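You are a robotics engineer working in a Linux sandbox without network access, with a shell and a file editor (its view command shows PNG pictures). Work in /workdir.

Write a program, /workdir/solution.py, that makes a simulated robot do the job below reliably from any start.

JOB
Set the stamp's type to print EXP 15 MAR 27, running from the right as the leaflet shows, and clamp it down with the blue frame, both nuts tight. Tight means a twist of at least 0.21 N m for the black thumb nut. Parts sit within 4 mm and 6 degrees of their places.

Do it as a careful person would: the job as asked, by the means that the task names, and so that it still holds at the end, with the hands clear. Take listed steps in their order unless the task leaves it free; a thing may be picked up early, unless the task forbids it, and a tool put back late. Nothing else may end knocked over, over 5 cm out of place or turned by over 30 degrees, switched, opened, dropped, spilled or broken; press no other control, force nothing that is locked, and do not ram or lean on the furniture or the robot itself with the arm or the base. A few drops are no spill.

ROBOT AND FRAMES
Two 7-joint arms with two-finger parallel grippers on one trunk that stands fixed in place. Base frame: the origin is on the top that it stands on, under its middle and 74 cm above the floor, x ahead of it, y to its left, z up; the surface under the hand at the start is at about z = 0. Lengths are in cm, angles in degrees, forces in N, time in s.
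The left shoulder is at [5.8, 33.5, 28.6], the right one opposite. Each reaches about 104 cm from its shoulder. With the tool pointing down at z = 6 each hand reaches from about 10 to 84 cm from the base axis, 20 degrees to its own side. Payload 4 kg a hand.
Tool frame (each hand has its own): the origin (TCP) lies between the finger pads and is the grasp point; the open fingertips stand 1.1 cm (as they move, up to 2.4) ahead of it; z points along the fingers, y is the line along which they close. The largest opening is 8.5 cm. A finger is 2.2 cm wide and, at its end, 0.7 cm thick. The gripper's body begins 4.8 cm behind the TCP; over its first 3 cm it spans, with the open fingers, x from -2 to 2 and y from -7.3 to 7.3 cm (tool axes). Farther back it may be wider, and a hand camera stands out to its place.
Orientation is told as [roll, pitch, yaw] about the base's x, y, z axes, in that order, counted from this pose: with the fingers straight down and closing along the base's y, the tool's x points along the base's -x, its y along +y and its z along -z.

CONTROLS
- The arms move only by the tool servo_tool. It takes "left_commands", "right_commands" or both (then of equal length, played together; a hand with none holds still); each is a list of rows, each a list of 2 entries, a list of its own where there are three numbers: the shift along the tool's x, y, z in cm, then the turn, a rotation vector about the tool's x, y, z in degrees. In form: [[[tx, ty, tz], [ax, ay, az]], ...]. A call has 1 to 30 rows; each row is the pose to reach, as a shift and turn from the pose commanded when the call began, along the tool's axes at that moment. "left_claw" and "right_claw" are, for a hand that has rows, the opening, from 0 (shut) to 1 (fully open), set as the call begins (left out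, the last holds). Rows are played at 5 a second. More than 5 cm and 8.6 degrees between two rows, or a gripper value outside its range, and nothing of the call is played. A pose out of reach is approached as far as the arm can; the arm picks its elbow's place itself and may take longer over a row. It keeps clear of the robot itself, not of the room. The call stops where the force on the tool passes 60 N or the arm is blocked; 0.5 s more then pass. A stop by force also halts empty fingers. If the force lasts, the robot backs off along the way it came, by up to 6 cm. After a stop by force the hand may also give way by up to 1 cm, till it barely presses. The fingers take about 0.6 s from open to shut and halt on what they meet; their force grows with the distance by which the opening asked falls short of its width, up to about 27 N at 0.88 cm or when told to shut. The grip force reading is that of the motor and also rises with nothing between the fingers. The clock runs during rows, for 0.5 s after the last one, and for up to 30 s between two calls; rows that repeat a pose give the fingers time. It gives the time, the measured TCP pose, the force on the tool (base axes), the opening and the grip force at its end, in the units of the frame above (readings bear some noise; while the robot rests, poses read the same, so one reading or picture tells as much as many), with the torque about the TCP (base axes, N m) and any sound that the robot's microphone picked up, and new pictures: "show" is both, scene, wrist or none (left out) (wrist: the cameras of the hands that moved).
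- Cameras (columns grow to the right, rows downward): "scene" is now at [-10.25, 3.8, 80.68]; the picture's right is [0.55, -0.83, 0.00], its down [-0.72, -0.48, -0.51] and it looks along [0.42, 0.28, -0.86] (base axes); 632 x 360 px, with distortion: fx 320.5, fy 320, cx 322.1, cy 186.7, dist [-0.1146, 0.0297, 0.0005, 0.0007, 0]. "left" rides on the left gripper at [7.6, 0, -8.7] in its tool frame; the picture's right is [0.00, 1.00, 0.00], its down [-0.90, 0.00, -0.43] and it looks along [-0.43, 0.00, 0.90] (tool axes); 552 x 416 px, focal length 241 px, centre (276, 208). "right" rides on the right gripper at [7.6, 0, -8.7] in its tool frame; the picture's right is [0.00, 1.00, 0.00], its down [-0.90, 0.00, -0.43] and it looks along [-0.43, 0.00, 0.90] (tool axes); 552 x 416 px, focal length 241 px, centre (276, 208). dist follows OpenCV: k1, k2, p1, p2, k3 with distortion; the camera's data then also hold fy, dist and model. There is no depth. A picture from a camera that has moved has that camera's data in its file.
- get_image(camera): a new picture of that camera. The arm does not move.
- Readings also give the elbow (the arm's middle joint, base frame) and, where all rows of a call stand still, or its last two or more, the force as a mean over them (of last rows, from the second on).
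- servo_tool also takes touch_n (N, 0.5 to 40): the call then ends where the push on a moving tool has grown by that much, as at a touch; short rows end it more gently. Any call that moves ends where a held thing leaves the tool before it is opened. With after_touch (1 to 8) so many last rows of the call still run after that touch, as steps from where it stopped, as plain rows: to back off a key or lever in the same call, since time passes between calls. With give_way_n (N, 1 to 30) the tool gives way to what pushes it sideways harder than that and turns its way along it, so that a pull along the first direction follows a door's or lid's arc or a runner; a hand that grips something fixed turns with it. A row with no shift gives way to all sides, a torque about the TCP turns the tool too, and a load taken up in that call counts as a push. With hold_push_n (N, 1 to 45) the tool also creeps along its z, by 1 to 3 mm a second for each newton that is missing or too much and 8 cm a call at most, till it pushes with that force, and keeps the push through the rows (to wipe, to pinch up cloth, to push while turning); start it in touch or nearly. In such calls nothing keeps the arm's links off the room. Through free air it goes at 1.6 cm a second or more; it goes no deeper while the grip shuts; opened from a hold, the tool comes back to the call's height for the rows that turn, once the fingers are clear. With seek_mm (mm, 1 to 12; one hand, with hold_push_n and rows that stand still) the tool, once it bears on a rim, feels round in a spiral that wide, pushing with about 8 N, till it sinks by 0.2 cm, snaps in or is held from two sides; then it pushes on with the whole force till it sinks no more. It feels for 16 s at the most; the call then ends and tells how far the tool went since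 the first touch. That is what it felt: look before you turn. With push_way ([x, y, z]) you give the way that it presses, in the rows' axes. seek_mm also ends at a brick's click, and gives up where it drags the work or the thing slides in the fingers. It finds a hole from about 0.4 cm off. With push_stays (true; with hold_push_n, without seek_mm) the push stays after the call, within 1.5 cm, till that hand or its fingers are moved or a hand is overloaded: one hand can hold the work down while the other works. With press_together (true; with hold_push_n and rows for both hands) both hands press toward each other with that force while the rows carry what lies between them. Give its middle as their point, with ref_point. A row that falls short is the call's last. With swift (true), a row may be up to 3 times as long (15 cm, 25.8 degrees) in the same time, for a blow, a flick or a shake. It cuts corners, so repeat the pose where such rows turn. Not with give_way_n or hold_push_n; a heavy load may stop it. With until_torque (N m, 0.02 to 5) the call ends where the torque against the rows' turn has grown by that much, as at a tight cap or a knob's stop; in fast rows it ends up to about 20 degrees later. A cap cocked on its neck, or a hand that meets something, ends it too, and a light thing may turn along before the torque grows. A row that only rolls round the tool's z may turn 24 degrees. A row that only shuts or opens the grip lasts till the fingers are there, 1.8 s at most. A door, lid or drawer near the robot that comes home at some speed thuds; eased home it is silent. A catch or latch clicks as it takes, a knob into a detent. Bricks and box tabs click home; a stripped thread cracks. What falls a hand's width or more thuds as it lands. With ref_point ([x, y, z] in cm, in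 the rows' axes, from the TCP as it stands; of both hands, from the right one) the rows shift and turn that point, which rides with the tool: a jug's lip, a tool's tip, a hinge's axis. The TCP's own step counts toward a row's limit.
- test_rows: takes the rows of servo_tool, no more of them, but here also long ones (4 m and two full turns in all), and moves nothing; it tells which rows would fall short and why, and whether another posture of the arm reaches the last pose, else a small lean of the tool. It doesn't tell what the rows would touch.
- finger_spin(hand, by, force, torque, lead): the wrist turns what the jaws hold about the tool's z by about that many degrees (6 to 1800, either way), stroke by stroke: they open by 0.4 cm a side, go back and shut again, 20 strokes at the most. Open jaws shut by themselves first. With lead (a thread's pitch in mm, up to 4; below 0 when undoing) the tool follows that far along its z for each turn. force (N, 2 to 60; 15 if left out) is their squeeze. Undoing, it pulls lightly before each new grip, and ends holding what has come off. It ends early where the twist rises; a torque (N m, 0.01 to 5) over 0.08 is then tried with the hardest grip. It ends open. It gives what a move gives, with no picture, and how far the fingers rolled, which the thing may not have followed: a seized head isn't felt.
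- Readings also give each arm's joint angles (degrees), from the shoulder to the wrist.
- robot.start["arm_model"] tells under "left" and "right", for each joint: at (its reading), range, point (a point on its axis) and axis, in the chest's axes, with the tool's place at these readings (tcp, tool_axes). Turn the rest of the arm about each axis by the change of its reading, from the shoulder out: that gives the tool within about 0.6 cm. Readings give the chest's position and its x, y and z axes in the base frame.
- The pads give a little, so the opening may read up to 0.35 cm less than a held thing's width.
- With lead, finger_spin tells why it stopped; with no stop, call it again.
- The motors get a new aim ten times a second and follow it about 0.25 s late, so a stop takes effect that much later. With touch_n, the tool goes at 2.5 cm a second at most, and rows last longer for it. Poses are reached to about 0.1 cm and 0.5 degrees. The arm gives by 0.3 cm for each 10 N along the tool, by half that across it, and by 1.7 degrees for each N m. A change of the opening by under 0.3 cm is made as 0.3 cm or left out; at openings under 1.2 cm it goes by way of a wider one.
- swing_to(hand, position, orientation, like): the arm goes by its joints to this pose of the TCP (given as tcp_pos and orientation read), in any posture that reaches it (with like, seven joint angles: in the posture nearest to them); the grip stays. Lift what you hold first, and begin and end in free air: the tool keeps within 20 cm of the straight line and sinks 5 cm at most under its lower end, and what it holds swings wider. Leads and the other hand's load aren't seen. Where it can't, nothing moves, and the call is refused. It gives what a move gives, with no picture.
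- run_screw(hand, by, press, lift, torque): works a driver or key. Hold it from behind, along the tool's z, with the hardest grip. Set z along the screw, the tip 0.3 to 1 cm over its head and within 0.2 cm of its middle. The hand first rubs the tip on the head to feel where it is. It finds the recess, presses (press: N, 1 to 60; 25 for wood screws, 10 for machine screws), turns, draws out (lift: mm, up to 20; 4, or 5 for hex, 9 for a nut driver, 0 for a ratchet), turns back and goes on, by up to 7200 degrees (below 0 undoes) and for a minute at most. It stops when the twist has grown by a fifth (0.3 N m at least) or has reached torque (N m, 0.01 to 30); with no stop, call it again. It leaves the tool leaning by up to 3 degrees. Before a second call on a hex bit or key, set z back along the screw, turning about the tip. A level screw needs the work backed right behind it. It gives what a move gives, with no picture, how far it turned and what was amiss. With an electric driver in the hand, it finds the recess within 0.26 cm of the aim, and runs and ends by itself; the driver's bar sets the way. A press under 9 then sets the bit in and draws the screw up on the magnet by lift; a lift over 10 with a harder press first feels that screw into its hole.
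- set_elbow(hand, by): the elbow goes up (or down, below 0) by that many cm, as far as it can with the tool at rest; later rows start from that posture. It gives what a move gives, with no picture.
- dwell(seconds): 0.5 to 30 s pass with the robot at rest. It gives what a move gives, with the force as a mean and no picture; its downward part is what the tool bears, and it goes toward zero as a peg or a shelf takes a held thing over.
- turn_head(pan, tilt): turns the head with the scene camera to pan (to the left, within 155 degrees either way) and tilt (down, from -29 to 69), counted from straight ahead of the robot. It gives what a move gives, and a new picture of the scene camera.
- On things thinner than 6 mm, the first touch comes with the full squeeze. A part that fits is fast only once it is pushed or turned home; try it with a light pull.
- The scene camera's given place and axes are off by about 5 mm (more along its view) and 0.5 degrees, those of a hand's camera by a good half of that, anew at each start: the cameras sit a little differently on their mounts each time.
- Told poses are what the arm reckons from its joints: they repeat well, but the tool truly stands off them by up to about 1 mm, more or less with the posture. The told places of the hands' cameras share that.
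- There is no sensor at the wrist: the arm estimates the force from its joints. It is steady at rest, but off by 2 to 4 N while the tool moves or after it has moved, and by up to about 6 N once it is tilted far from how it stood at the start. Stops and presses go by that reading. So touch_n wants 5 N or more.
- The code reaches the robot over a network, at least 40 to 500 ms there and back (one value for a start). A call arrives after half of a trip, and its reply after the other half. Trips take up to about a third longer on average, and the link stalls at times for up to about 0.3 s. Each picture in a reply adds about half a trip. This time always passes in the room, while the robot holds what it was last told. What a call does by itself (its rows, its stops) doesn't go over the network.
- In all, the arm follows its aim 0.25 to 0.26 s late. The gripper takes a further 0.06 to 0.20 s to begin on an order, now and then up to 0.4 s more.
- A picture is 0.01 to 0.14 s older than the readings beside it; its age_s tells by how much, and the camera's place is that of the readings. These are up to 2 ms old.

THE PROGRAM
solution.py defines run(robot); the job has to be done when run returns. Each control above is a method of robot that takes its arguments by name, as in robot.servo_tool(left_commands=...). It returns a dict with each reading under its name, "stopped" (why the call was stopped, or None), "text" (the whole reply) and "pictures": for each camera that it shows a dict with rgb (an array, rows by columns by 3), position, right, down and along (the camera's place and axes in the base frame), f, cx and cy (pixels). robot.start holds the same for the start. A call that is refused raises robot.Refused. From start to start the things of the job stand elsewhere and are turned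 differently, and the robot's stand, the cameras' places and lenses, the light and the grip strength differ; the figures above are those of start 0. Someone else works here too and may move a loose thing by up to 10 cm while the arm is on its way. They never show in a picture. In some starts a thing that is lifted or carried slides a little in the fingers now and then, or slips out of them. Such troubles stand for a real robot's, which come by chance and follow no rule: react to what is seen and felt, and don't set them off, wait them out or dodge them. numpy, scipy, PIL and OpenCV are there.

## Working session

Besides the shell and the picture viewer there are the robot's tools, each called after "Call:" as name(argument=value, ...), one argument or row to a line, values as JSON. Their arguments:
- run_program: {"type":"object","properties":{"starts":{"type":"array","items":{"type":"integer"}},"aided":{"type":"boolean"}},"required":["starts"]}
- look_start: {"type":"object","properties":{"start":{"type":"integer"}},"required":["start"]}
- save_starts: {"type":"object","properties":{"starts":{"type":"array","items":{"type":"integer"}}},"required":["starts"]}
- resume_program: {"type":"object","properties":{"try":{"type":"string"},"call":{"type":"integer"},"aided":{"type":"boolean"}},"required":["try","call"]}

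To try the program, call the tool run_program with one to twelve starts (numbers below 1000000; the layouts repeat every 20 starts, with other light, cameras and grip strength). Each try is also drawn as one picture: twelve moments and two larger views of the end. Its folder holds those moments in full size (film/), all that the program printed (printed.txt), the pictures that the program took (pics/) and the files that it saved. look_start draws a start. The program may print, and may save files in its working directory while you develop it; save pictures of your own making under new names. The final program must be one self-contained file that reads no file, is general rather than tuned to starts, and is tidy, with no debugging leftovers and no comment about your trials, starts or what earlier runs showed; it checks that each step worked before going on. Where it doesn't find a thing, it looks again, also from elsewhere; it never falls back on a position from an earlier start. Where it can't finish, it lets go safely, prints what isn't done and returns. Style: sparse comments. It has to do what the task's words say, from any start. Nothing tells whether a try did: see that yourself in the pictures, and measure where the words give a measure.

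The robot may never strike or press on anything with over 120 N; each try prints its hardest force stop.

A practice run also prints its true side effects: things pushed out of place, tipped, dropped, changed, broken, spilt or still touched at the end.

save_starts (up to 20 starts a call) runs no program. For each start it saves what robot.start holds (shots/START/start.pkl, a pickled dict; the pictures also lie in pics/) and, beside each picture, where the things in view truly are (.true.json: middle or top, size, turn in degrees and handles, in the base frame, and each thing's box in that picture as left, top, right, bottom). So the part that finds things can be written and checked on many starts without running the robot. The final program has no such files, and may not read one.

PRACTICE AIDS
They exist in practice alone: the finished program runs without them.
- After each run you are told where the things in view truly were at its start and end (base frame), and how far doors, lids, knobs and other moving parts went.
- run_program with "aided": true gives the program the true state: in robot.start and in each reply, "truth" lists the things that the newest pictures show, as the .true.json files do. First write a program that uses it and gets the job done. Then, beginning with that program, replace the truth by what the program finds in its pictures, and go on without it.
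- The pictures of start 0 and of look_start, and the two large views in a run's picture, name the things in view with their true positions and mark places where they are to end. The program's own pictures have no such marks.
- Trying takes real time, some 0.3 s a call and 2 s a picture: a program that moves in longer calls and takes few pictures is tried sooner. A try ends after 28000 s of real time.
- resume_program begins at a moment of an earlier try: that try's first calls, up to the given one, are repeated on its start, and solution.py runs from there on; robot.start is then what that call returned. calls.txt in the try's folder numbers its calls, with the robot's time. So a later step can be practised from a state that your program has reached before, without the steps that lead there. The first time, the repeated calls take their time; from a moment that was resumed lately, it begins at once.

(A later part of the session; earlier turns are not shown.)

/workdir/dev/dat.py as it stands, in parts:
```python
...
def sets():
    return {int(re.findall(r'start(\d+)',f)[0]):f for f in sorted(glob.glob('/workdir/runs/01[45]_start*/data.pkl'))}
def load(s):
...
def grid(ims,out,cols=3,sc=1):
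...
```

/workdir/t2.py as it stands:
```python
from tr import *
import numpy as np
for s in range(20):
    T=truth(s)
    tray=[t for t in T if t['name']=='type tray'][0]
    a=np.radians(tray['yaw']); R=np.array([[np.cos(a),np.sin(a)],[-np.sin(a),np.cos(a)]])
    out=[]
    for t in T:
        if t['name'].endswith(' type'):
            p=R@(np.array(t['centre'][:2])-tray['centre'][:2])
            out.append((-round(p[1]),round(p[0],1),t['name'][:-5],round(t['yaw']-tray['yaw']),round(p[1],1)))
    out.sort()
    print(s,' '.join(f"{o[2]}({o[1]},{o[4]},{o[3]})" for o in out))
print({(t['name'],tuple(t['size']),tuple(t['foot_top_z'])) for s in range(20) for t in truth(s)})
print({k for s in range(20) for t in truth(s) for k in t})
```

```bash
cd /workdir; cat dev/b_see.py; cat dev/lib.py dev/dat.py dev/dbg.py dev/res.py
```

```text
# ---------------------------------------------------------------- parts

def box(x0, x1, y0, y1, z0, z1):
    return np.array([(x, y, z) for x in (x0, x1) for y in (y0, y1) for z in (z0, z1)], float)


def disc(radius, z0, z1, x=0.0, sides=20):
    angles = np.linspace(0, 2 * np.pi, sides, endpoint=False)
    return np.array([(x + radius * np.cos(a), radius * np.sin(a), z) for a in angles for z in (z0, z1)])


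def ring(points):
    points = np.array(points, float)
    return list(zip(points, np.roll(points, -1, axis=0)))


def rectangle(x, y, z):
    return ring([(-x, -y, z), (x, -y, z), (x, y, z), (-x, y, z)])


def circle(radius, z, x=0.0, sides=20):
    return ring(disc(radius, z, z, x, sides)[::2])


class Shape:
    """Convex solids, and the edges that show on them in stretches of about `stretch` cm."""

    def __init__(self, solids, edges=(), stretch=1.0):
        self.solids = solids
        self.planes = [np.unique(ConvexHull(solid).equations.round(5), axis=0) for solid in solids]
        self.corners = np.vstack(solids)
        self.middle = (self.corners.min(axis=0) + self.corners.max(axis=0)) / 2
        self.radius = np.linalg.norm(self.corners - self.middle, axis=1).max()
        stretches = []
        for a, b in np.array(edges, float):
            count = max(1, round(np.linalg.norm(b - a) / stretch))
            stretches += [[a + (b - a) * (k + s) / count for s in (0.12, 0.88)] for k in range(count)]
        self.edges = np.array(stretches)

    def distance(self, points):
        """How far the points are outside the shape, at least; negative inside."""
        return np.min([(points @ planes[:, :3].T + planes[:, 3]).max(axis=-1) for planes in self.planes], axis=0)

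    def hides(self, points, eye):
        hidden = np.zeros(len(points), bool)
        for planes in self.planes:
            start, end = points @ planes[:, :3].T + planes[:, 3] + 0.02, planes[:, :3] @ eye + planes[:, 3] + 0.02
            crossing = start / np.where(np.abs(start - end) < 1e-9, 1e-9, start - end)
            enters = np.where(start > end, crossing, 0).max(axis=1)
            leaves = np.where(start > end, 1, crossing).min(axis=1)
            hidden |= np.maximum(enters, 0) < np.minimum(leaves, 1)
        return hidden


def type_shape(width, height):
    x = width / 2
    profile = [(-1.1, 0), (1.1, 0), (1.1, 1.2), (0.8, 1.2), (0.8, height), (-0.8, height), (-0.8, 1.2), (-1.1, 1.2)]
    edges = [edge for side in (-x, x) for edge in ring([(side, y, z) for y, z in profile])]
    edges += [((-x, y, z), (x, y, z)) for y, z in profile]
    return Shape([box(-x, x, -1.1, 1.1, 0, 1.2), box(-x, x, -0.8, 0.8, 0, height)], edges, 0.7)


def holder_shape():
    solids = [box(-12.2, 12.2, -3, 3, 0, 1.4), box(-11.8, -6.7, -2.3, 2.3, 0, 2.6), box(6.7, 11.8, -2.3, 2.3, 0, 2.6),
              box(-11.8, 11.8, -2.3, -1.15, 0, 2.6), box(-11.8, 11.8, 1.15, 2.3, 0, 2.6),
              disc(0.28, 2.6, 4.8, -STUD, 8), disc(0.28, 2.6, 4.8, STUD, 8)]
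    edges = rectangle(12.2, 3, 1.4) + rectangle(11.8, 2.3, 2.6) + rectangle(6.7, 1.15, 2.6) + rectangle(6.7, 1.15, 1.4)
    edges += [((-6, -3, 0), (6, -3, 0)), ((-6, -2.3, 1.4), (6, -2.3, 1.4))]
    edges += [edge for x in (-6, 6) for edge in (((x, -3, 0), (x, -3, 1.4)), ((x, -2.3, 1.4), (x, -3, 1.4)))]
    return Shape(solids, edges)


def frame_shape():
    solids = [box(-11.6, -6.8, -2, 2, 0, 0.5), box(6.8, 11.6, -2, 2, 0, 0.5),
              box(-11.6, 11.6, -2, -0.9, 0, 0.5), box(-11.6, 11.6, 0.9, 2, 0, 0.5)]
    edges = [edge for z in (0, 0.5) for edge in rectangle(11.6, 2, z) + rectangle(6.8, 0.9, z)]
    return Shape(solids, edges + circle(0.38, 0.5, -STUD, 6) + circle(0.38, 0.5, STUD, 6))


def pads_shape():
    """The outline that the pads of the open fingers show to the hand camera."""
    outline = np.array([(0.98, 5.03, -2.4), (0.98, 5.02, 0.95), (0.98, 4.21, 0.95), (-0.96, 4.21, 0.95), (-0.96, 4.21, -2.6)])
    edges = np.stack([outline[:-1], outline[1:]], axis=1)
    return Shape([box(-0.9, 0.9, 4.3, 4.9, -2, 0.9)], np.r_[edges, edges * [1, -1, 1]], 0.55)


def gripper_solids(opening):
    """Convex pieces of the gripper in the tool frame: pads first, then links and palm."""
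    y, z = opening / 2, tip_length(opening)
    halves = [box(-1.1, 1.1, y, y + 0.75, z - 3.75, z),
              box(-0.7, 0.7, y + 0.7, y + 1.4, z - 3.75, z - 0.6),
              box(-1.4, 1.4, y, y + 2.0, z - 5.2, z - 3.6),
              np.r_[box(-2, 2, y - 0.1, y + 1.8, z - 5.6, z - 5.2), box(-2, 2, 0.6, 2.2, -8.6, -8)],
              np.r_[box(-1.4, 1.4, y + 1.2, y + 3.3, z - 5.6, z - 4.2), box(-1.4, 1.4, 3, 6.9, -8.6, -7.4)]]
    return [solid * [1, side, 1] for solid in halves for side in (1, -1)] + [box(-3, 3, -3.7, 3.7, -8.6, -6.0)]


STUD = 10.0
HOLDER, FRAME, PADS = holder_shape(), frame_shape(), pads_shape()
NUT = Shape([disc(1.4, 0, 1.4)], circle(1.4, 0) + circle(1.4, 1.4) + circle(0.32, 0, sides=6) + circle(0.32, 1.4, sides=6))
WORD, DIGIT, BLANK = type_shape(3.3, 2.6), type_shape(1.3, 2.6), type_shape(1.3, 2.3)


# ---------------------------------------------------------------- pictures

def ramp(value, low, high):
    return np.clip((value - low) / (high - low), 0, 1)


class View:
    """A picture with its camera, and how much each pixel looks like each material."""

    def __init__(self, picture, camera, tool=None, opening=None):
        self.rgb = picture['rgb'].astype(np.float32)
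        self.size = np.array(self.rgb.shape[1::-1])
        self.focus = np.array([picture['f'], picture.get('fy', picture['f'])])
        self.centre = np.array([picture['cx'], picture['cy']]) - 0.5
        self.dist = picture.get('dist')
        self.camera, self.tool, self.opening = camera, tool, opening
        self.clear = np.ones(self.rgb.shape[:2], np.float32)
        if tool is not None:
            self.clear -= self.cover([apply(tool, solid) for solid in gripper_solids(opening)], fine=1) > 0
            self.clear = cv2.erode(self.clear, np.ones((5, 5)))
        soft = cv2.GaussianBlur(self.rgb, (0, 0), 0.7) + 3
        grey = self.table_colour(soft)
        red, green, blue = np.moveaxis(np.log(soft / grey), 2, 0)
        warm, yellow = red - green, green - blue
        self.brass = np.minimum(ramp(yellow - 1.25 * warm, 0.05, 0.19), ramp(yellow, 0.08, 0.3))
        self.red = ramp(warm - yellow, 0.15, 0.55)
        self.blue = ramp(-warm - 0.5 * yellow, 0.1, 0.4)
        self.brown = np.minimum(ramp(warm, 0.08, 0.2), ramp(yellow, 0.06, 0.16))
        self.black = ramp(-np.maximum(red, blue), 0.45, 0.85) * (1 - ramp(warm, 0.05, 0.2)) * (1 - self.brass) * (1 - self.blue)

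    def table_colour(self, soft):
        pixels = soft[::4, ::4][self.clear[::4, ::4] > 0]
        for limit in (0.2, 0.1):
            tint = np.log(pixels / pixels[:, 1:2])
            middle = np.median(tint, axis=0) if limit < 0.2 else 0
            pixels = pixels[np.abs(tint - middle).max(axis=1) < limit]
        return np.median(pixels[pixels[:, 1] >= np.median(pixels[:, 1])], axis=0)

    def depth(self, points):
        return (np.asarray(points) - self.camera[:3, 3]) @ self.camera[:3, 2]

    def project(self, points):
        local = (np.asarray(points) - self.camera[:3, 3]) @ self.camera[:3, :3]
        flat = local[..., :2] / np.maximum(local[..., 2:], 0.5)
        if self.dist is not None:
            k1, k2, p1, p2, k3 = self.dist
            x, y = flat[..., 0], flat[..., 1]
            r2 = x * x + y * y
            gain = 1 + r2 * (k1 + r2 * (k2 + r2 * k3))
            flat = np.stack([x * gain + 2 * p1 * x * y + p2 * (r2 + 2 * x * x),
                             y * gain + 2 * p2 * x * y + p1 * (r2 + 2 * y * y)], axis=-1)
        return flat * self.focus + self.centre

    def sample(self, layer, points):
        """The layer's values where the points (a grid of them) show."""
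        pixels = np.clip(self.project(points), -9, 9999).astype(np.float32)
        return cv2.remap(layer, pixels[..., 0], pixels[..., 1], cv2.INTER_LINEAR)

    def cover(self, solids, window=None, fine=4):
        """The share of each pixel of the window that the convex solids cover."""
        corner, size = window or ((0, 0), self.size)
        canvas = np.zeros((size[1] * fine, size[0] * fine), np.uint8)
        for solid in solids:
            pixels = (self.project(solid) - corner + 0.5) * fine - 0.5
            cv2.fillConvexPoly(canvas, cv2.convexHull(np.round(np.clip(pixels, -2e4, 2e4) * 8).astype(np.int32)), 255, shift=3)
        return cv2.resize(canvas, tuple(size), interpolation=cv2.INTER_AREA) / np.float32(255)

    def shows(self, points):
        """Which points are in the picture and not behind the gripper."""
        return (self.depth(points) > 3) & (self.sample(self.clear, points[None])[0] > 0.99)

    def edges_near(self, a, b, reach):
        """For stretches from pixel a to pixel b: a point on the nearest real edge, its normal and its strength."""
        length = np.linalg.norm(b - a, axis=1)
        normal = (b - a)[:, ::-1] * [-1, 1] / np.maximum(length, 1e-6)[:, None]
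        offsets = np.arange(-reach - 3, reach + 3.1, 0.25)
        along = a[:, None] + (b - a)[:, None] * np.linspace(0.05, 0.95, 8)[:, None]
        grid = (along[:, :, None] + normal[:, None, None] * offsets[:, None]).reshape(-1, len(offsets), 2)
        profile = cv2.remap(self.rgb, *np.moveaxis(grid.astype(np.float32), 2, 0), cv2.INTER_CUBIC,
                            borderMode=cv2.BORDER_REPLICATE).reshape(len(a), 8, -1, 3).mean(axis=1)
        slope = gaussian_filter1d(4 * np.linalg.norm(gaussian_filter1d(profile, 2, axis=1, order=1), axis=2), 2, axis=1)
        peaks = (slope[:, 1:-1] >= slope[:, :-2]) & (slope[:, 1:-1] > slope[:, 2:]) & (np.abs(offsets[1:-1]) <= reach)
        merit = peaks * np.sqrt(slope[:, 1:-1]) * np.exp(-(offsets[1:-1] / reach) ** 2)
        best = merit.argmax(axis=1) + 1
        before, peak, after = (slope[np.arange(len(a)), best + k] for k in (-1, 0, 1))
        offset = offsets[best] + 0.125 * np.clip((before - after) / np.minimum(before - 2 * peak + after, -1e-9), -2, 2)
        strength = (merit.max(axis=1) > 0) * ramp(peak, 1.5, 9.5) * np.sqrt(np.minimum(1, length / 8))
        return (a + b) / 2 + normal * offset[:, None], normal, strength


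# ---------------------------------------------------------------- fitting

LEVEL = (1, 1, 0.05, 0.01, 0.01, 10)
LOOSE = (1, 1, 1, 20, 20, 20)


def nudged(pose, pivot, step):
    return shift(*(pivot + step[:3])) @ turn(*step[3:]) @ shift(*-pivot) @ pose


def improve(errors, step, spread, probe, scale):
    """One robust Gauss-Newton round on a pose step whose expected size is `spread`."""
    now = errors(step)
    slopes = np.zeros((len(now), 6))
    for k in np.flatnonzero(np.array(spread) > 0.02):
        change = np.eye(6)[k] * probe[k]
        slopes[:, k] = (errors(step + change) - errors(step - change)) / (2 * probe[k])
    weighted = slopes.T / (1 + (now / scale) ** 2)
    prior = np.diag(1 / np.square(spread))
    return step - np.linalg.solve(weighted @ slopes + prior, weighted @ now + prior @ step)


def fit_edges(views, shape, pose, spread, reaches=(3, 2, 1.5), others=(), pivot=None):
    """Moves the pose till the shape's edges lie on those in the views; also tells the share that do."""
    pivot = apply(pose, shape.middle) if pivot is None else pivot
    step, found = np.zeros(6), []

    def errors(step):
        middles = apply(nudged(pose, pivot, step), shape.edges.mean(axis=1))
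        return np.concatenate([((view.project(middles[shown]) - point) * normal).sum(axis=1) * strength
                               for view, shown, point, normal, strength in found]) / 0.5

    for reach in reaches:
        current, found = nudged(pose, pivot, step), []
        ends = apply(current, shape.edges).reshape(-1, 3)
        for view in views:
            shown = view.shows(ends)
            for blocker, place in [(shape, current), *others]:
                shown &= ~blocker.hides(apply(inv(place), ends), apply(inv(place), view.camera[:3, 3]))
            shown = shown.reshape(-1, 2).all(axis=1)
            if shown.any():
                pixels = view.project(ends.reshape(-1, 2, 3)[shown])
                found.append((view, shown, *view.edges_near(pixels[:, 0], pixels[:, 1], reach)))
        if not found:
            return pose, 0.0
        for _ in range(3):
            step = improve(errors, step, spread, (0.01,) * 3 + (0.1,) * 3, reach / 2)
    strength = np.concatenate([item[4] for item in found])
    near = np.abs(errors(step)) * 0.5 < 0.8 * strength
    return nudged(pose, pivot, step), float(np.sum(strength * near) / (len(strength) + 3))
import numpy as np
exec(open('/workdir/dev/a_core.py').read()); exec(open('/workdir/dev/b_see.py').read())
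from dat import *
np.set_printoptions(precision=3,suppress=True,linewidth=170)
def V(p): return View(p,p['C'],p.get('pose'),p.get('opening'))
def TT(t): return shift(t['centre'][0],t['centre'][1],t['foot_top_z'][0])@turn(z=t['yaw'])
def overlay(v,items,sc=3,half=None,gam=.7):
    im=(255*(cv2.resize(v.rgb,None,fx=sc,fy=sc,interpolation=cv2.INTER_CUBIC).clip(0,255)/255)**gam).astype(np.uint8)
    for shape,pose in items:
        e=apply(pose,shape.edges); ok=~shape.hides(shape.edges.mean(1),apply(inv(pose),v.camera[:3,3]))
        for a,b in (v.project(e[ok])+.5)*sc-.5: cv2.line(im,tuple(((a*.75+b*.25)*16).astype(int)),tuple(((a*.25+b*.75)*16).astype(int)),(0,255,0),1,cv2.LINE_AA,4)
    if half:
        c=(v.project(apply(items[0][1],items[0][0].middle))*sc).astype(int); h=half*sc
        im=np.pad(im,((h,h),(h,h),(0,0)))[max(c[1],0):max(c[1],0)+2*h,max(c[0],0):max(c[0],0)+2*h]
    return im
def padcal(ps,shape=None):
    vs=[View(p,p['M']) for p in ps]
    G,q=fit_edges(vs,shape or PADS,np.eye(4),(.3,.3,.3,.3,.3,.3),(12,8,5,3,2,1.5),pivot=ps[0]['M'][:3,3])
    return inv(G)@ps[0]['M'],q,G,vs
import pickle,glob,re
import numpy as np, cv2
def sets():
    return {int(re.findall(r'start(\d+)',f)[0]):f for f in sorted(glob.glob('/workdir/runs/01[45]_start*/data.pkl'))}
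def load(s):
    D=pickle.load(open(sets()[s],'rb'))
    for p in D:
        p['rgb']=cv2.imdecode(p.pop('jpg'),1)
        C=np.eye(4); C[:3]=np.array([p['right'],p['down'],p['along'],p['position']]).T
        u,_,v=np.linalg.svd(C[:3,:3]); C[:3,:3]=u@v; p['C']=C
    for n in('left','right'):
        Ms=[np.linalg.inv(p['pose'])@p['C'] for p in D if p['cam']==n]
        M=np.median(Ms,0); u,_,v=np.linalg.svd(M[:3,:3]); M[:3,:3]=u@v
        for p in D:
            if p['cam']==n: p['M']=M; p['pose']=p['C']@np.linalg.inv(M)
    return D
def grid(ims,out,cols=3,sc=1):
    from PIL import Image
    ims=[np.repeat(i[...,None],3,2) if i.ndim==2 else i for i in ims]
    h=max(i.shape[0] for i in ims); w=max(i.shape[1] for i in ims)
    W=np.zeros((h*((len(ims)+cols-1)//cols),w*cols,3),np.uint8)
    for k,i in enumerate(ims): W[k//cols*h:k//cols*h+i.shape[0],k%cols*w:k%cols*w+i.shape[1]]=np.clip(i,0,255)
    if sc!=1: W=cv2.resize(W,None,fx=sc,fy=sc,interpolation=cv2.INTER_AREA if sc<1 else cv2.INTER_CUBIC)
    Image.fromarray(W).save(out)


def _say(*a):
    with open('log.txt','a') as f: print(*a,file=f)


class _Log:
    def __init__(self, robot):
        self._r = robot; self.n = 0; self.seen = {}; self.last = robot.start; self.k = 0
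    def __getattr__(self, name):
        f = getattr(self._r, name)
        if name in ('start', 'Refused'): return f
        def call(**kw):
            self.n += 1
            try:
                o = f(**kw)
            except self._r.Refused as e:
                _say('#%d %s REFUSED %s' % (self.n, name, e)); raise
            h = kw.get('hand') or ('left' if 'left_commands' in kw else 'right' if 'right_commands' in kw else None)
            if name == 'test_rows':
                if 'short' in o['text'] or not self.k: _say('#%d test %s' % (self.n, o['text'][:300]))
                self.k = 1
            elif h:
                extra = ' '.join('%s=%s' % (k, np.round(v, 2)) for k, v in kw.items() if k.endswith('claw') or k in ('touch_n', 'by', 'torque'))
                _say('#%d %.0fs %s %s %s %s F%s o%.2f J%s E%s %s %s %s' % (self.n, o['clock'], name[:5], h[0], o[h + '_tcp_pos'], o[h + '_orientation'], o[h + '_contact_force'], o[h + '_opening'],
                      [round(q) for q in o[h + '_joint angles']], [round(q) for q in o[h + '_elbow']], extra, (o['stopped'] or '')[:90],
                      [l for l in o['text'].split('\n') if not l.startswith(('left joints','right joints','left_', 'right_', 'clock', 'chest', 'head', 'stopped'))] or ''))
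            else:
                _say('#%d %s %s' % (self.n, name, kw))
            if 'truth' in o: self.last = o
            return o
        return call

def _hands(robot):
    hands={}
    for n in ('left','right'):
        h=Hand.__new__(Hand); h.robot=robot; h.name=n; h.side=1 if n=='left' else -1
        h.shoulder=np.array([5.8,33*h.side,28.6]); h.read(robot.start); h.aim=h.pose; h.parked=False; hands[n]=h
    return hands
```

```bash
cd /workdir; cat dev/c_aided.py; cat dev/d_collect.py; cat tr.py
```

```text
LINE=[('expiry',3.3),('blank',1.3),('one',1.3),('five',1.3),('march',3.3),('two',1.3),('seven',1.3)]
def run(robot):
    robot=_Log(robot)
    hands=[Hand(robot,n) for n in('left','right')]
    known={}
    def upd(o):
        for t in o.get('truth',[]):
            k=t['name']
            if 'nut' in k:
                c=[n for n in('nut0','nut1') if n in known]
                c.sort(key=lambda n:np.linalg.norm(np.subtract(known[n]['centre'],t['centre'])))
                k=c[0] if c and (len(c)==2 or np.linalg.norm(np.subtract(known[c[0]]['centre'],t['centre']))<3) else 'nut%d'%len(c)
                if held[0] and held[0].startswith('nut') and t['centre'][2]>5.3: k=held[0]
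            if k in known and k!=held[0] and np.linalg.norm(np.subtract(known[k]['centre'],t['centre']))>.25:
                print('EVENT moved',k,known[k]['centre'],known[k]['yaw'],'->',t['centre'],t['yaw'],t['tilt'])
            known[k]=t
    held=[None]
    def T(k): t=known[k]; return shift(t['centre'][0],t['centre'][1],t['foot_top_z'][0])@turn(z=t['yaw'])
    def look(h): upd(robot.get_image(camera=h.name))
    upd(robot.start)
    for h in hands: h.park()
    upd(robot.turn_head(pan=0,tilt=66))
    cur=[None]
    def transfer(k,grips,targets,opening,width,press):
        banned=set()
        for attempt in range(8):
            if k not in known:
                h=hands[1]; hands[0].park(); h.swing(shift(*T('type tray')[:2,3],22)@turn(z=90)@DOWN@turn(y=20)); look(h); cur[0]=h
            if known[k]['tilt']>20: print('EVENT toppled',k); return
            A=T(k); opts=[]
            for h in hands:
                for i,(G,c) in enumerate(grips):
                    for j,B in enumerate(targets()):
                        if (h.name,i,j) in banned: continue
                        s=c+3*(h is not cur[0])+max(h.strain(A@G),h.strain(raised(A@G,6)))+max(h.strain(B@G),h.strain(raised(B@G,5)))
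                        opts.append((s,h.name,i,j))
            s,hn,i,j=min(opts); G=grips[i][0]; h=hands[hn=='right']; _say('PLAN',k,round(s,1),hn,'lean',grips[i][1])
            if not np.isfinite(s): print('EVENT noplan'); return
            hands[hn!='right'].park(); cur[0]=h
            up=6.0-A[2,3]
            if h.parked: h.swing(raised(A@G,14))
            if not h.can_follow([raised(h.aim,max(0,10.5-h.aim[2,3])),raised(A@G,up),A@G]): banned.add((hn,i,j)); _say('EVENT banned'); continue
            h.move(raised(h.aim,max(0,10.5-h.aim[2,3])),raised(A@G,up),raised(A@G,3.4),opening=opening)
            look(h)
            if gap(T(k),A)>.5: continue
            B=targets()[j]
            if not h.can_follow([A@G,raised(A@G,up),raised(B@G,6-B[2,3]),B@G]): banned.add((hn,i,j)); _say('EVENT banned'); continue
            h.move(raised(A@G,.5),speed=8); h.trim(raised(A@G,.5)); h.feel(A@G,speed=1.5); h.grip(0); held[0]=k
            def rel(w):
                t=known[k]; _say('REL',w,k,np.round(np.array(t['centre'])-h.pose[:3,3],2),'tool',np.round(apply(inv(h.pose),t['centre']),2),'yaw',round(wrap(t['yaw']-bearing(h.pose[:3,0])),1),'tilt',t['tilt'])
            ok=h.move(raised(A@G,up),raised(B@G,6-B[2,3]),speed=15)
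            look(h)
            if not ok or h.opening<width-.4:
                print('EVENT slip',k,'at',h.pose[:3,3],'from',np.round((A@G)[:3,3],1)); held[0]=None; upd(robot.get_image(camera='scene')); print('EVENT lies',known[k]['centre'],known[k]['yaw'],known[k]['tilt']); continue
            rel('hover')
            B=targets()[j]
            press(h,B,G); h.grip(width+1.4); held[0]=None
            h.move(raised(h.aim,4.5)); held[0]=k; look(h); held[0]=None; _say('PLACED',k,known[k]['centre'],known[k]['yaw'],known[k]['tilt'],np.round(B[:3,3],2))
            return h
    edge=6.7
    for n,w in LINE:
        grips=[]
        for a in range(-24,25,3):
            c,s=np.cos(np.radians(a)),np.sin(np.radians(a))
            x=min(0,w/2-.15-1.1*c-1.45*max(0,-s/c))
            for flip in (0,180):
                grips.append((shift(x,0,1.45+1.1*abs(s))@turn(y=-a)@turn(z=flip)@DOWN@shift(z=-tip_length(1.6)),abs(a)))
        g=.15 if n=='seven' else .3
        def press(h,B,G):
            h.move(raised(B@G,1.5),speed=8); h.trim(raised(B@G,1.5)); h.feel(raised(B@G,.05),force=8)
            h.feel(B@shift(g,0,0)@inv(B)@h.aim)
        transfer(n+' type',grips,lambda:[T('type holder')@shift(edge-w/2-g,0,1.4)],4.4,1.6,press); edge-=w
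    def flat(z,o,heads):
        return [(shift(0,0,z)@turn(z=f)@turn(y=-a)@DOWN@shift(z=-tip_length(o)),abs(a)) for a in range(-24,25,3) for f in heads]
    def press(h,B,G): h.move(raised(B@G,2.5),speed=8); h.trim(raised(B@G,2.5)); h.feel(raised(B@G,.6),force=8)
    transfer('clamp frame',flat(-.3,4,(0,180)),lambda:[T('type holder')@shift(z=2.6)@turn(z=f) for f in(0,180)],5.8,4,press)
    for k,x in (('nut0',10),('nut1',-10)):
        def press(h,B,G): h.move(raised(B@G,1.4),speed=8); h.trim(raised(B@G,1.4)); h.feel(raised(B@G,.05))
        h=transfer(k,flat(.3,2.8,range(0,360,45)),lambda:[T('type holder')@shift(x,0,3.7)@turn(z=f) for f in range(0,360,45)],4.2,2.8,press)
    for h in hands: h.park()
    upd(robot.get_image(camera='scene'))

import pickle
def run(robot):
    robot=_Log(robot)
    hands=[Hand(robot,n) for n in('left','right')]
    known={}; data=[]; rng=np.random.default_rng(int(abs(robot.start['left_tcp_pos'][0]*100)))
    def upd(o):
        for t in o.get('truth',[]):
            k=t['name']
            if 'nut' in k:
                c=[n for n in('nut0','nut1') if n in known]
                c.sort(key=lambda n:np.linalg.norm(np.subtract(known[n]['centre'],t['centre'])))
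                if len(c)==2: k='nut1' if np.linalg.norm(np.subtract(known['nut1']['centre'],t['centre']))<1 else 'nut0'
                else: k=c[0] if c and np.linalg.norm(np.subtract(known[c[0]]['centre'],t['centre']))<3 else 'nut%d'%len(c)
            known[k]=t
    def keep(o,cam,tag,h=None):
        upd(o); p=dict(o['pictures'][cam]); p['jpg']=cv2.imencode('.png',p.pop('rgb'))[1]
        p.update(tag=tag,cam=cam,truth=dict(known))
        if h: p.update(pose=h.pose,opening=h.opening)
        data.append(p)
    def look(h,tag): keep(robot.get_image(camera=h.name),h.name,tag,h)
    def T(k): t=known[k]; return shift(t['centre'][0],t['centre'][1],t['foot_top_z'][0])@turn(z=t['yaw'])
    def go(h,G,opening=None):
        hands[h.name=='left'].park()
        if h.parked: h.swing(raised(G,6))
        z=max(10.5,G[2,3])
        way=[raised(h.aim,max(0,z-h.aim[2,3])),raised(G,z-G[2,3]),G]
        return h.can_follow(way) and h.move(*way,opening=opening)
    def views(h,P,d,heads,tag,opening=8.5):
        for f in heads:
            c=[]
            for df in (0,20,-20):
              for a in (0,10,-10,20,-20):
                for b in (0,12,-12):
                    G=shift(*P)@turn(z=f+df)@turn(y=a)@turn(x=b)@DOWN@shift(-7.6+.208*d,0,8.7-.978*d)
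                    if G[0,3]<41 and G[2,3]>7.5: c.append((h.strain(G)+abs(a)/5+abs(b)/5+abs(df)/10,len(c),G))
            if c and np.isfinite(min(c)[0]) and go(h,min(c)[2],opening): look(h,tag)
    for h in hands: keep(robot.start,h.name,'start',h)
    keep(robot.start,'scene','start')
    for h in hands: h.park()
    keep(robot.turn_head(pan=0,tilt=66),'scene','scene')
    for h in hands: look(h,'park')
    H=T('type holder'); y=known['type holder']['yaw']
    for h in hands:
        views(h,H[:3,3]+[0,0,2],19,[y,y+90,y+180,y+270],'holder')
    h=hands[1]; C=T('type tray')[:3,3]
    for dy in (-5,5): views(h,C+[0,dy,2],21,[90],'tray')
    h=hands[0]
    views(h,T('clamp frame')[:3,3],21,[90,180],'frame')
    spots=[(36,H[1,3]+8),(C[0]+2.9,C[1]-2),(37,H[1,3]-3),(C[0]-2.9,C[1]+3),(C[0]+10,C[1]-6),(34,H[1,3]-12)]
    names=['april type','four type','two type','blank type','march type','nut0']
    dropped=[]
    for k,S in zip(names,[spots[i] for i in list(rng.permutation(5))+[5]]):
        if k not in known or known[k]['tilt']>5: continue
        A=T(k); c=[]
        o=2.8 if 'nut' in k else 1.6
        a,f2=rng.choice([-1,1])*rng.uniform(15,40),rng.uniform(0,180)
        for h in hands:
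            for f in (0,180):
                G=A@shift(0,0,.3 if 'nut' in k else 1.45)@turn(z=f)@DOWN@shift(z=-tip_length(o))
                for g in (0,180):
                    B=shift(*S,6.0)@turn(z=f2+g)@(turn(x=a) if rng.random()<.5 else turn(y=-abs(a)*1.3))@DOWN@shift(z=-2.4)
                    c.append((h.strain(G)+h.strain(B),len(c),h,G,B))
        s,_,h,G,B=min(c)
        if not np.isfinite(s) or not go(h,raised(G,3.4),4.4): continue
        look(h,'hover '+k); h.move(G,speed=5); h.grip(0)
        go(h,B); look(h,'held '+k); h.grip(5); h.move(raised(h.aim,5)); look(h,'fell '+k); dropped.append(k)
        print(k,known[k]['centre'],known[k]['tilt'],end='; ')
        P=np.array(known[k]['centre']); f=bearing(h.aim[:3,0])
        views(h,P,17,[f,f+90,f-90],'drop '+k)
    for h in hands: h.park()
    keep(robot.get_image(camera='scene'),'scene','end')
    pickle.dump(data,open('data.pkl','wb'))
import json,pickle,glob
def truth(s):
    T={}
    for c in ('scene','left','right'):
        for t in json.load(open(f'shots/{s}/pics/000_{c}.true.json'))['things']:
            T[(t['name'],tuple(t['centre']))]=t
    return list(T.values())
if __name__=='__main__':
  for s in range(20):
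    T=truth(s)
    st=pickle.load(open(f'shots/{s}/start.pkl','rb'))
    print(s, 'L',st['left_tcp_pos'],'R',st['right_tcp_pos'],'chest',st['chest position'], st['pictures']['left']['f'],st['pictures']['right']['f'],st['pictures']['left']['rgb'].shape, st['arm_model']['left']['point'][0])
    print('   '+'; '.join(f"{t['name']} {t['centre'][:2]} {t['yaw']}" for t in sorted(T,key=lambda t:t['name']) if not t['name'].endswith('type')))
```

```bash
cd /workdir; cat dev/t1.py dev/t2.py; cat dev/mont.py; cd dev; python -c "
from lib import *
D=load(20)
for i,p in enumerate(D): print(i,p['tag'],p['cam'],p['rgb'].shape,end=' | ')
print(D[-1]['truth'])
"
```

```text
from lib import *
from scipy.optimize import least_squares
out={};ims=[]
for s in sets():
    D=load(s); H0=TT([p for p in D if p['tag']=='holder'][0]['truth']['type holder'])
    for n in('left','right'):
        ps=[p for p in D if p['cam']==n and p['tag']=='holder']; M=ps[0]['M']
        Mc,q,G,vs=padcal(ps); ims.append(overlay(vs[0],[(PADS,G)])[220*3:345*3,130*3:420*3])
        vs=[View(p,p['pose']@Mc,p['pose'],8.5) for p in ps]
        r=[fit_edges([v],HOLDER,H0,(1,1,.3,.01,.01,10),(5,3,2,1.5)) for v in vs]
        d=inv(M)@Mc
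        print(s,n[0],'q%.2f'%q,d[:3,3].round(2),rotvec(d).round(2),'|',' '.join('(%.2f %.2f %.2f %.2f q%.2f)'%(*(inv(H0)@H)[:3,3],rotvec(inv(H0)@H)[2],q) for H,q in r))
grid(ims[:6],'/tmp/m.png',2)
from lib import *
from scipy.optimize import least_squares
from scipy.sparse import lil_matrix
names='xa xb zt yi sl yo xp zp yp'.split(); g=np.array([1.1,-1.1,1.05,4.25,0,5.0,3,-6.2,2.7])
def gedges(g):
    xa,xb,zt,yi,sl,yo,xp,zp,yp=g
    E=[]
    def add(a,b,n):
        a,b=np.array(a),np.array(b)
        for k in range(n): E.append([a+(b-a)*(k+.12)/n,a+(b-a)*(k+.88)/n])
    add((xa-.1,yi,zt),(xb+.1,yi,zt),3); add((xb,yi,zt-.1),(xb,yi+sl,zt-3.6),5)
    add((xa,yi+.05,zt),(xa,yo-.05,zt),1); add((xa,yo,zt-.1),(xa,yo+sl,zt-3.4),5)
    add((xp,yp-.1,zp),(xp,yp-1.1,zp),2); add((xp,yp,zp-.05),(xp,yp,zp-.4),1)
    E=np.array(E); return np.r_[E,E*[1,-1,1]]
G=[]
for s in sets():
    D=load(s); H0=TT([p for p in D if p['tag']=='holder'][0]['truth']['type holder'])
    for n in('left','right'):
        ps=[p for p in D if p['cam']==n and p['tag']=='holder']; M=ps[0]['M']
        if len(ps)<3 or (s,n) in((35,'right'),(27,'left')): continue
        Mc=padcal(ps)[0]; d=inv(M)@Mc
        G.append(dict(s=s,n=n,ps=ps,M=M,H0=H0,x=np.r_[d[:3,3],rotvec(d),0,0,0,0],vs=[V(p) for p in ps]))
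def proj(C,X):
    l=(X-C[:3,3])@C[:3,:3]; return l[...,:2]/l[...,2:]*241.+[275.5,207.5]
def poses(o,x): return o['M']@shift(*x[:3])@turn(*x[3:6]),o['H0']@shift(x[6],x[7],x[9])@turn(z=x[8])
for R in (5,4,3,2,1.5):
    for o in G:
        M,H=poses(o,o['x']); o['obs']=[]
        for v in o['vs']:
            v.camera=v.tool@M; e=apply(H,HOLDER.edges).reshape(-1,3)
            sh=(v.shows(e)&~HOLDER.hides(HOLDER.edges.reshape(-1,3),apply(inv(H),v.camera[:3,3]))).reshape(-1,2).all(1)
            px=v.project(e.reshape(-1,2,3)[sh]); q=proj(M,gedges(g))
            o['obs'].append((v,sh,v.edges_near(px[:,0],px[:,1],R),v.edges_near(q[:,0],q[:,1],R+1)))
    def res1(o,x,g):
        M,H=poses(o,x); r=[]; ge=gedges(g).mean(1); he=apply(H,HOLDER.edges.mean(1))
        for v,sh,(u,n,w),(u2,n2,w2) in o['obs']:
            r+=[((proj(v.tool@M,he[sh])-u)*n).sum(1)*w,((proj(M,ge)-u2)*n2).sum(1)*w2]
        return np.concatenate(r+[x[:6],[x[9]*10]])
    def res(X): return np.concatenate([res1(o,X[9+10*i:19+10*i],X[:9]) for i,o in enumerate(G)])
    X=np.concatenate([g]+[o['x'] for o in G]); L=[len(res1(o,o['x'],g)) for o in G]; S=np.zeros((sum(L),len(X)),bool); S[:,:9]=1
    for i in range(len(G)): S[sum(L[:i]):sum(L[:i+1]),9+10*i:19+10*i]=1
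    r=least_squares(res,X,loss='cauchy',f_scale=R/4,max_nfev=15,jac_sparsity=S,x_scale='jac'); g=r.x[:9]
    for i,o in enumerate(G): o['x']=r.x[9+10*i:19+10*i]
    print(R,np.median(np.abs(r.fun)).round(3),dict(zip(names,g.round(3).tolist())))
for o in G: print(o['s'],o['n'][0],o['x'].round(2))
print(np.mean([o['x'] for o in G],0))
rr=[]
for o in G:
    M,H=poses(o,o['x'])
    for v,sh,_,(u2,n2,w2) in o['obs']: rr.append(((proj(M,gedges(g).mean(1))-u2)*n2).sum(1))
print(np.median(rr,0).round(2)); print(np.std(rr,0).round(2))
import sys
from PIL import Image, ImageDraw
def mont(files,out,cols=2,sc=1.0,crop=None):
    ims=[Image.open(f).convert('RGB') for f in files]
    if crop: ims=[i.crop(crop) for i in ims]
    ims=[i.resize((int(i.width*sc),int(i.height*sc)),Image.LANCZOS) for i in ims]
    w=max(i.width for i in ims);h=max(i.height for i in ims)
    W=Image.new('RGB',(w*cols,h*((len(ims)+cols-1)//cols)))
    for k,i in enumerate(ims):
        ImageDraw.Draw(i).text((3,3),files[k].split('/')[-1],fill=(255,255,0))
        W.paste(i,((k%cols)*w,(k//cols)*h))
    W.save(out)
if __name__=='__main__':
    mont(sys.argv[4:],sys.argv[1],int(sys.argv[2]),float(sys.argv[3]))
0 start left (416, 552, 3) | 1 start right (416, 552, 3) | 2 start scene (360, 632, 3) | 3 scene scene (360, 632, 3) | 4 park left (416, 552, 3) | 5 park right (416, 552, 3) | 6 holder left (416, 552, 3) | 7 holder left (416, 552, 3) | 8 holder left (416, 552, 3) | 9 holder right (416, 552, 3) | 10 holder right (416, 552, 3) | 11 holder right (416, 552, 3) | 12 holder right (416, 552, 3) | 13 tray right (416, 552, 3) | 14 tray right (416, 552, 3) | 15 frame left (416, 552, 3) | 16 hover april type left (416, 552, 3) | 17 held april type left (416, 552, 3) | 18 fell april type left (416, 552, 3) | 19 drop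 april type left (416, 552, 3) | 20 drop april type left (416, 552, 3) | 21 drop april type left (416, 552, 3) | 22 hover two type right (416, 552, 3) | 23 held two type right (416, 552, 3) | 24 fell two type right (416, 552, 3) | 25 drop two type right (416, 552, 3) | 26 drop two type right (416, 552, 3) | 27 drop two type right (416, 552, 3) | 28 hover march type left (416, 552, 3) | 29 held march type left (416, 552, 3) | 30 fell march type left (416, 552, 3) | 31 drop march type left (416, 552, 3) | 32 drop march type left (416, 552, 3) | 33 drop march type left (416, 552, 3) | 34 hover nut0 left (416, 552, 3) | 35 held nut0 left (416, 552, 3) | 36 fell nut0 left (416, 552, 3) | 37 drop nut0 left (416, 552, 3) | 38 drop nut0 left (416, 552, 3) | 39 drop nut0 left (416, 552, 3) | 40 end scene (360, 632, 3) | {'type holder': {'name': 'type holder', 'centre': [25.0, 15.8, 2.4], 'size': [24.4, 6.0, 4.8], 'yaw': -90.0, 'tilt': 0, 'foot_top_z': [0.0, 4.8]}, 'expiry type': {'name': 'expiry type', 'centre': [32.8, 41.3, 2.0], 'size': [3.3, 2.2, 2.8], 'yaw': -90.0, 'tilt': 0, 'foot_top_z': [0.6, 3.4]}, 'blank type': {'name': 'blank type', 'centre': [21.2, 41.3, 1.8], 'size': [1.3, 2.2, 2.3], 'yaw': -90.0, 'tilt': 0, 'foot_top_z': [0.6, 2.9]}, 'one type': {'name': 'one type', 'centre': [27.0, 38.9, 2.0], 'size': [1.3, 2.2, 2.8], 'yaw': -90.0, 'tilt': 0, 'foot_top_z': [0.6, 3.4]}, 'march type': {'name': 'march type', 'centre': [32.7, 20.6, 1.0], 'size': [3.3, 2.2, 2.8], 'yaw': 129.0, 'tilt': 102, 'foot_top_z': [-0.3, 2.4]}, 'two type': {'name': 'two type', 'centre': [27.0, 34.1, 2.0], 'size': [1.3, 2.2, 2.8], 'yaw': -90.0, 'tilt': 0, 'foot_top_z': [0.6, 3.4]}, 'seven type': {'name': 'seven type', 'centre': [27.0, 48.5, 2.0], 'size': [1.3, 2.2, 2.8], 'yaw': -90.0, 'tilt': 0, 'foot_top_z':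 [0.6, 3.4]}, 'clamp frame': {'name': 'clamp frame', 'centre': [24.2, -6.2, 2.1], 'size': [23.2, 4.0, 0.5], 'yaw': -13.0, 'tilt': 0, 'foot_top_z': [1.8, 2.3]}, 'nut0': {'name': 'black thumb nut', 'centre': [38.2, 4.8, 0.7], 'size': [2.8, 2.8, 1.4], 'yaw': -108.0, 'tilt': 180, 'foot_top_z': [0.0, 1.4]}, 'nut1': {'name': 'black thumb nut', 'centre': [27.0, -13.8, 1.3], 'size': [2.8, 2.8, 1.4], 'yaw': 167.0, 'tilt': 0, 'foot_top_z': [0.6, 2.0]}, 'date stamp leaflet': {'name': 'date stamp leaflet', 'centre': [55.6, 15.7, 13.3], 'size': [42.0, 19.3, 26.5], 'yaw': -87.0, 'tilt': 0, 'foot_top_z': [0.0, 26.5]}, 'april type': {'name': 'april type', 'centre': [32.5, 47.7, 2.0], 'size': [3.3, 2.2, 2.8], 'yaw': -90.0, 'tilt': 0, 'foot_top_z': [0.6, 3.4]}, 'four type': {'name': 'four type', 'centre': [27.0, 43.7, 2.0], 'size': [1.3, 2.2, 2.8], 'yaw': -90.0, 'tilt': 0, 'foot_top_z': [0.6, 3.4]}, 'clamp tray': {'name': 'clamp tray', 'centre': [23.6, -8.6, 0.9], 'size': [15.0, 27.0, 1.8], 'yaw': -103.0, 'tilt': 0, 'foot_top_z': [0.0, 1.8]}, 'type tray': {'name': 'type tray', 'centre': [27.0, 41.3, 0.6], 'size': [20.0, 19.0, 1.2], 'yaw': -90.0, 'tilt': 0, 'foot_top_z': [0.0, 1.2]}, 'eight type': {'name': 'eight type', 'centre': [21.2, 35.8, 2.0], 'size': [1.3, 2.2, 2.8], 'yaw': -90.0, 'tilt': 0, 'foot_top_z': [0.6, 3.4]}, 'five type': {'name': 'five type', 'centre': [21.2, 46.8, 2.0], 'size': [1.3, 2.2, 2.8], 'yaw': -90.0, 'tilt': 0, 'foot_top_z': [0.6, 3.4]}}
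```

View /workdir/start0/pics/000_scene.png

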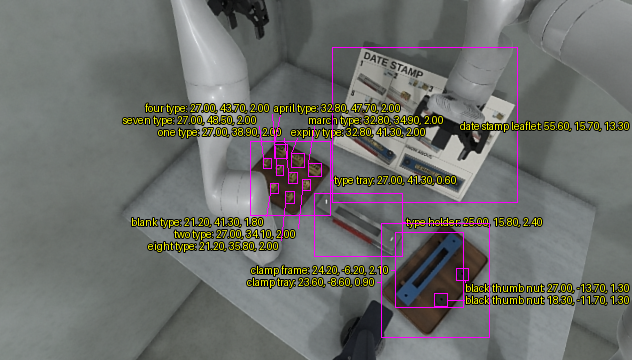

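```bash
cd /workdir/dev; python -c "
from lib import *
ims=[]
for s in sets():
    D=load(s); ims.append(D[3]['rgb'])
grid(ims[:6],'/tmp/m.png',2)
D=load(20)
grid([D[i]['rgb'] for i in (9,13,14,15,22,23)],'/tmp/m2.png',3)
"
```

```text
(no output)
```

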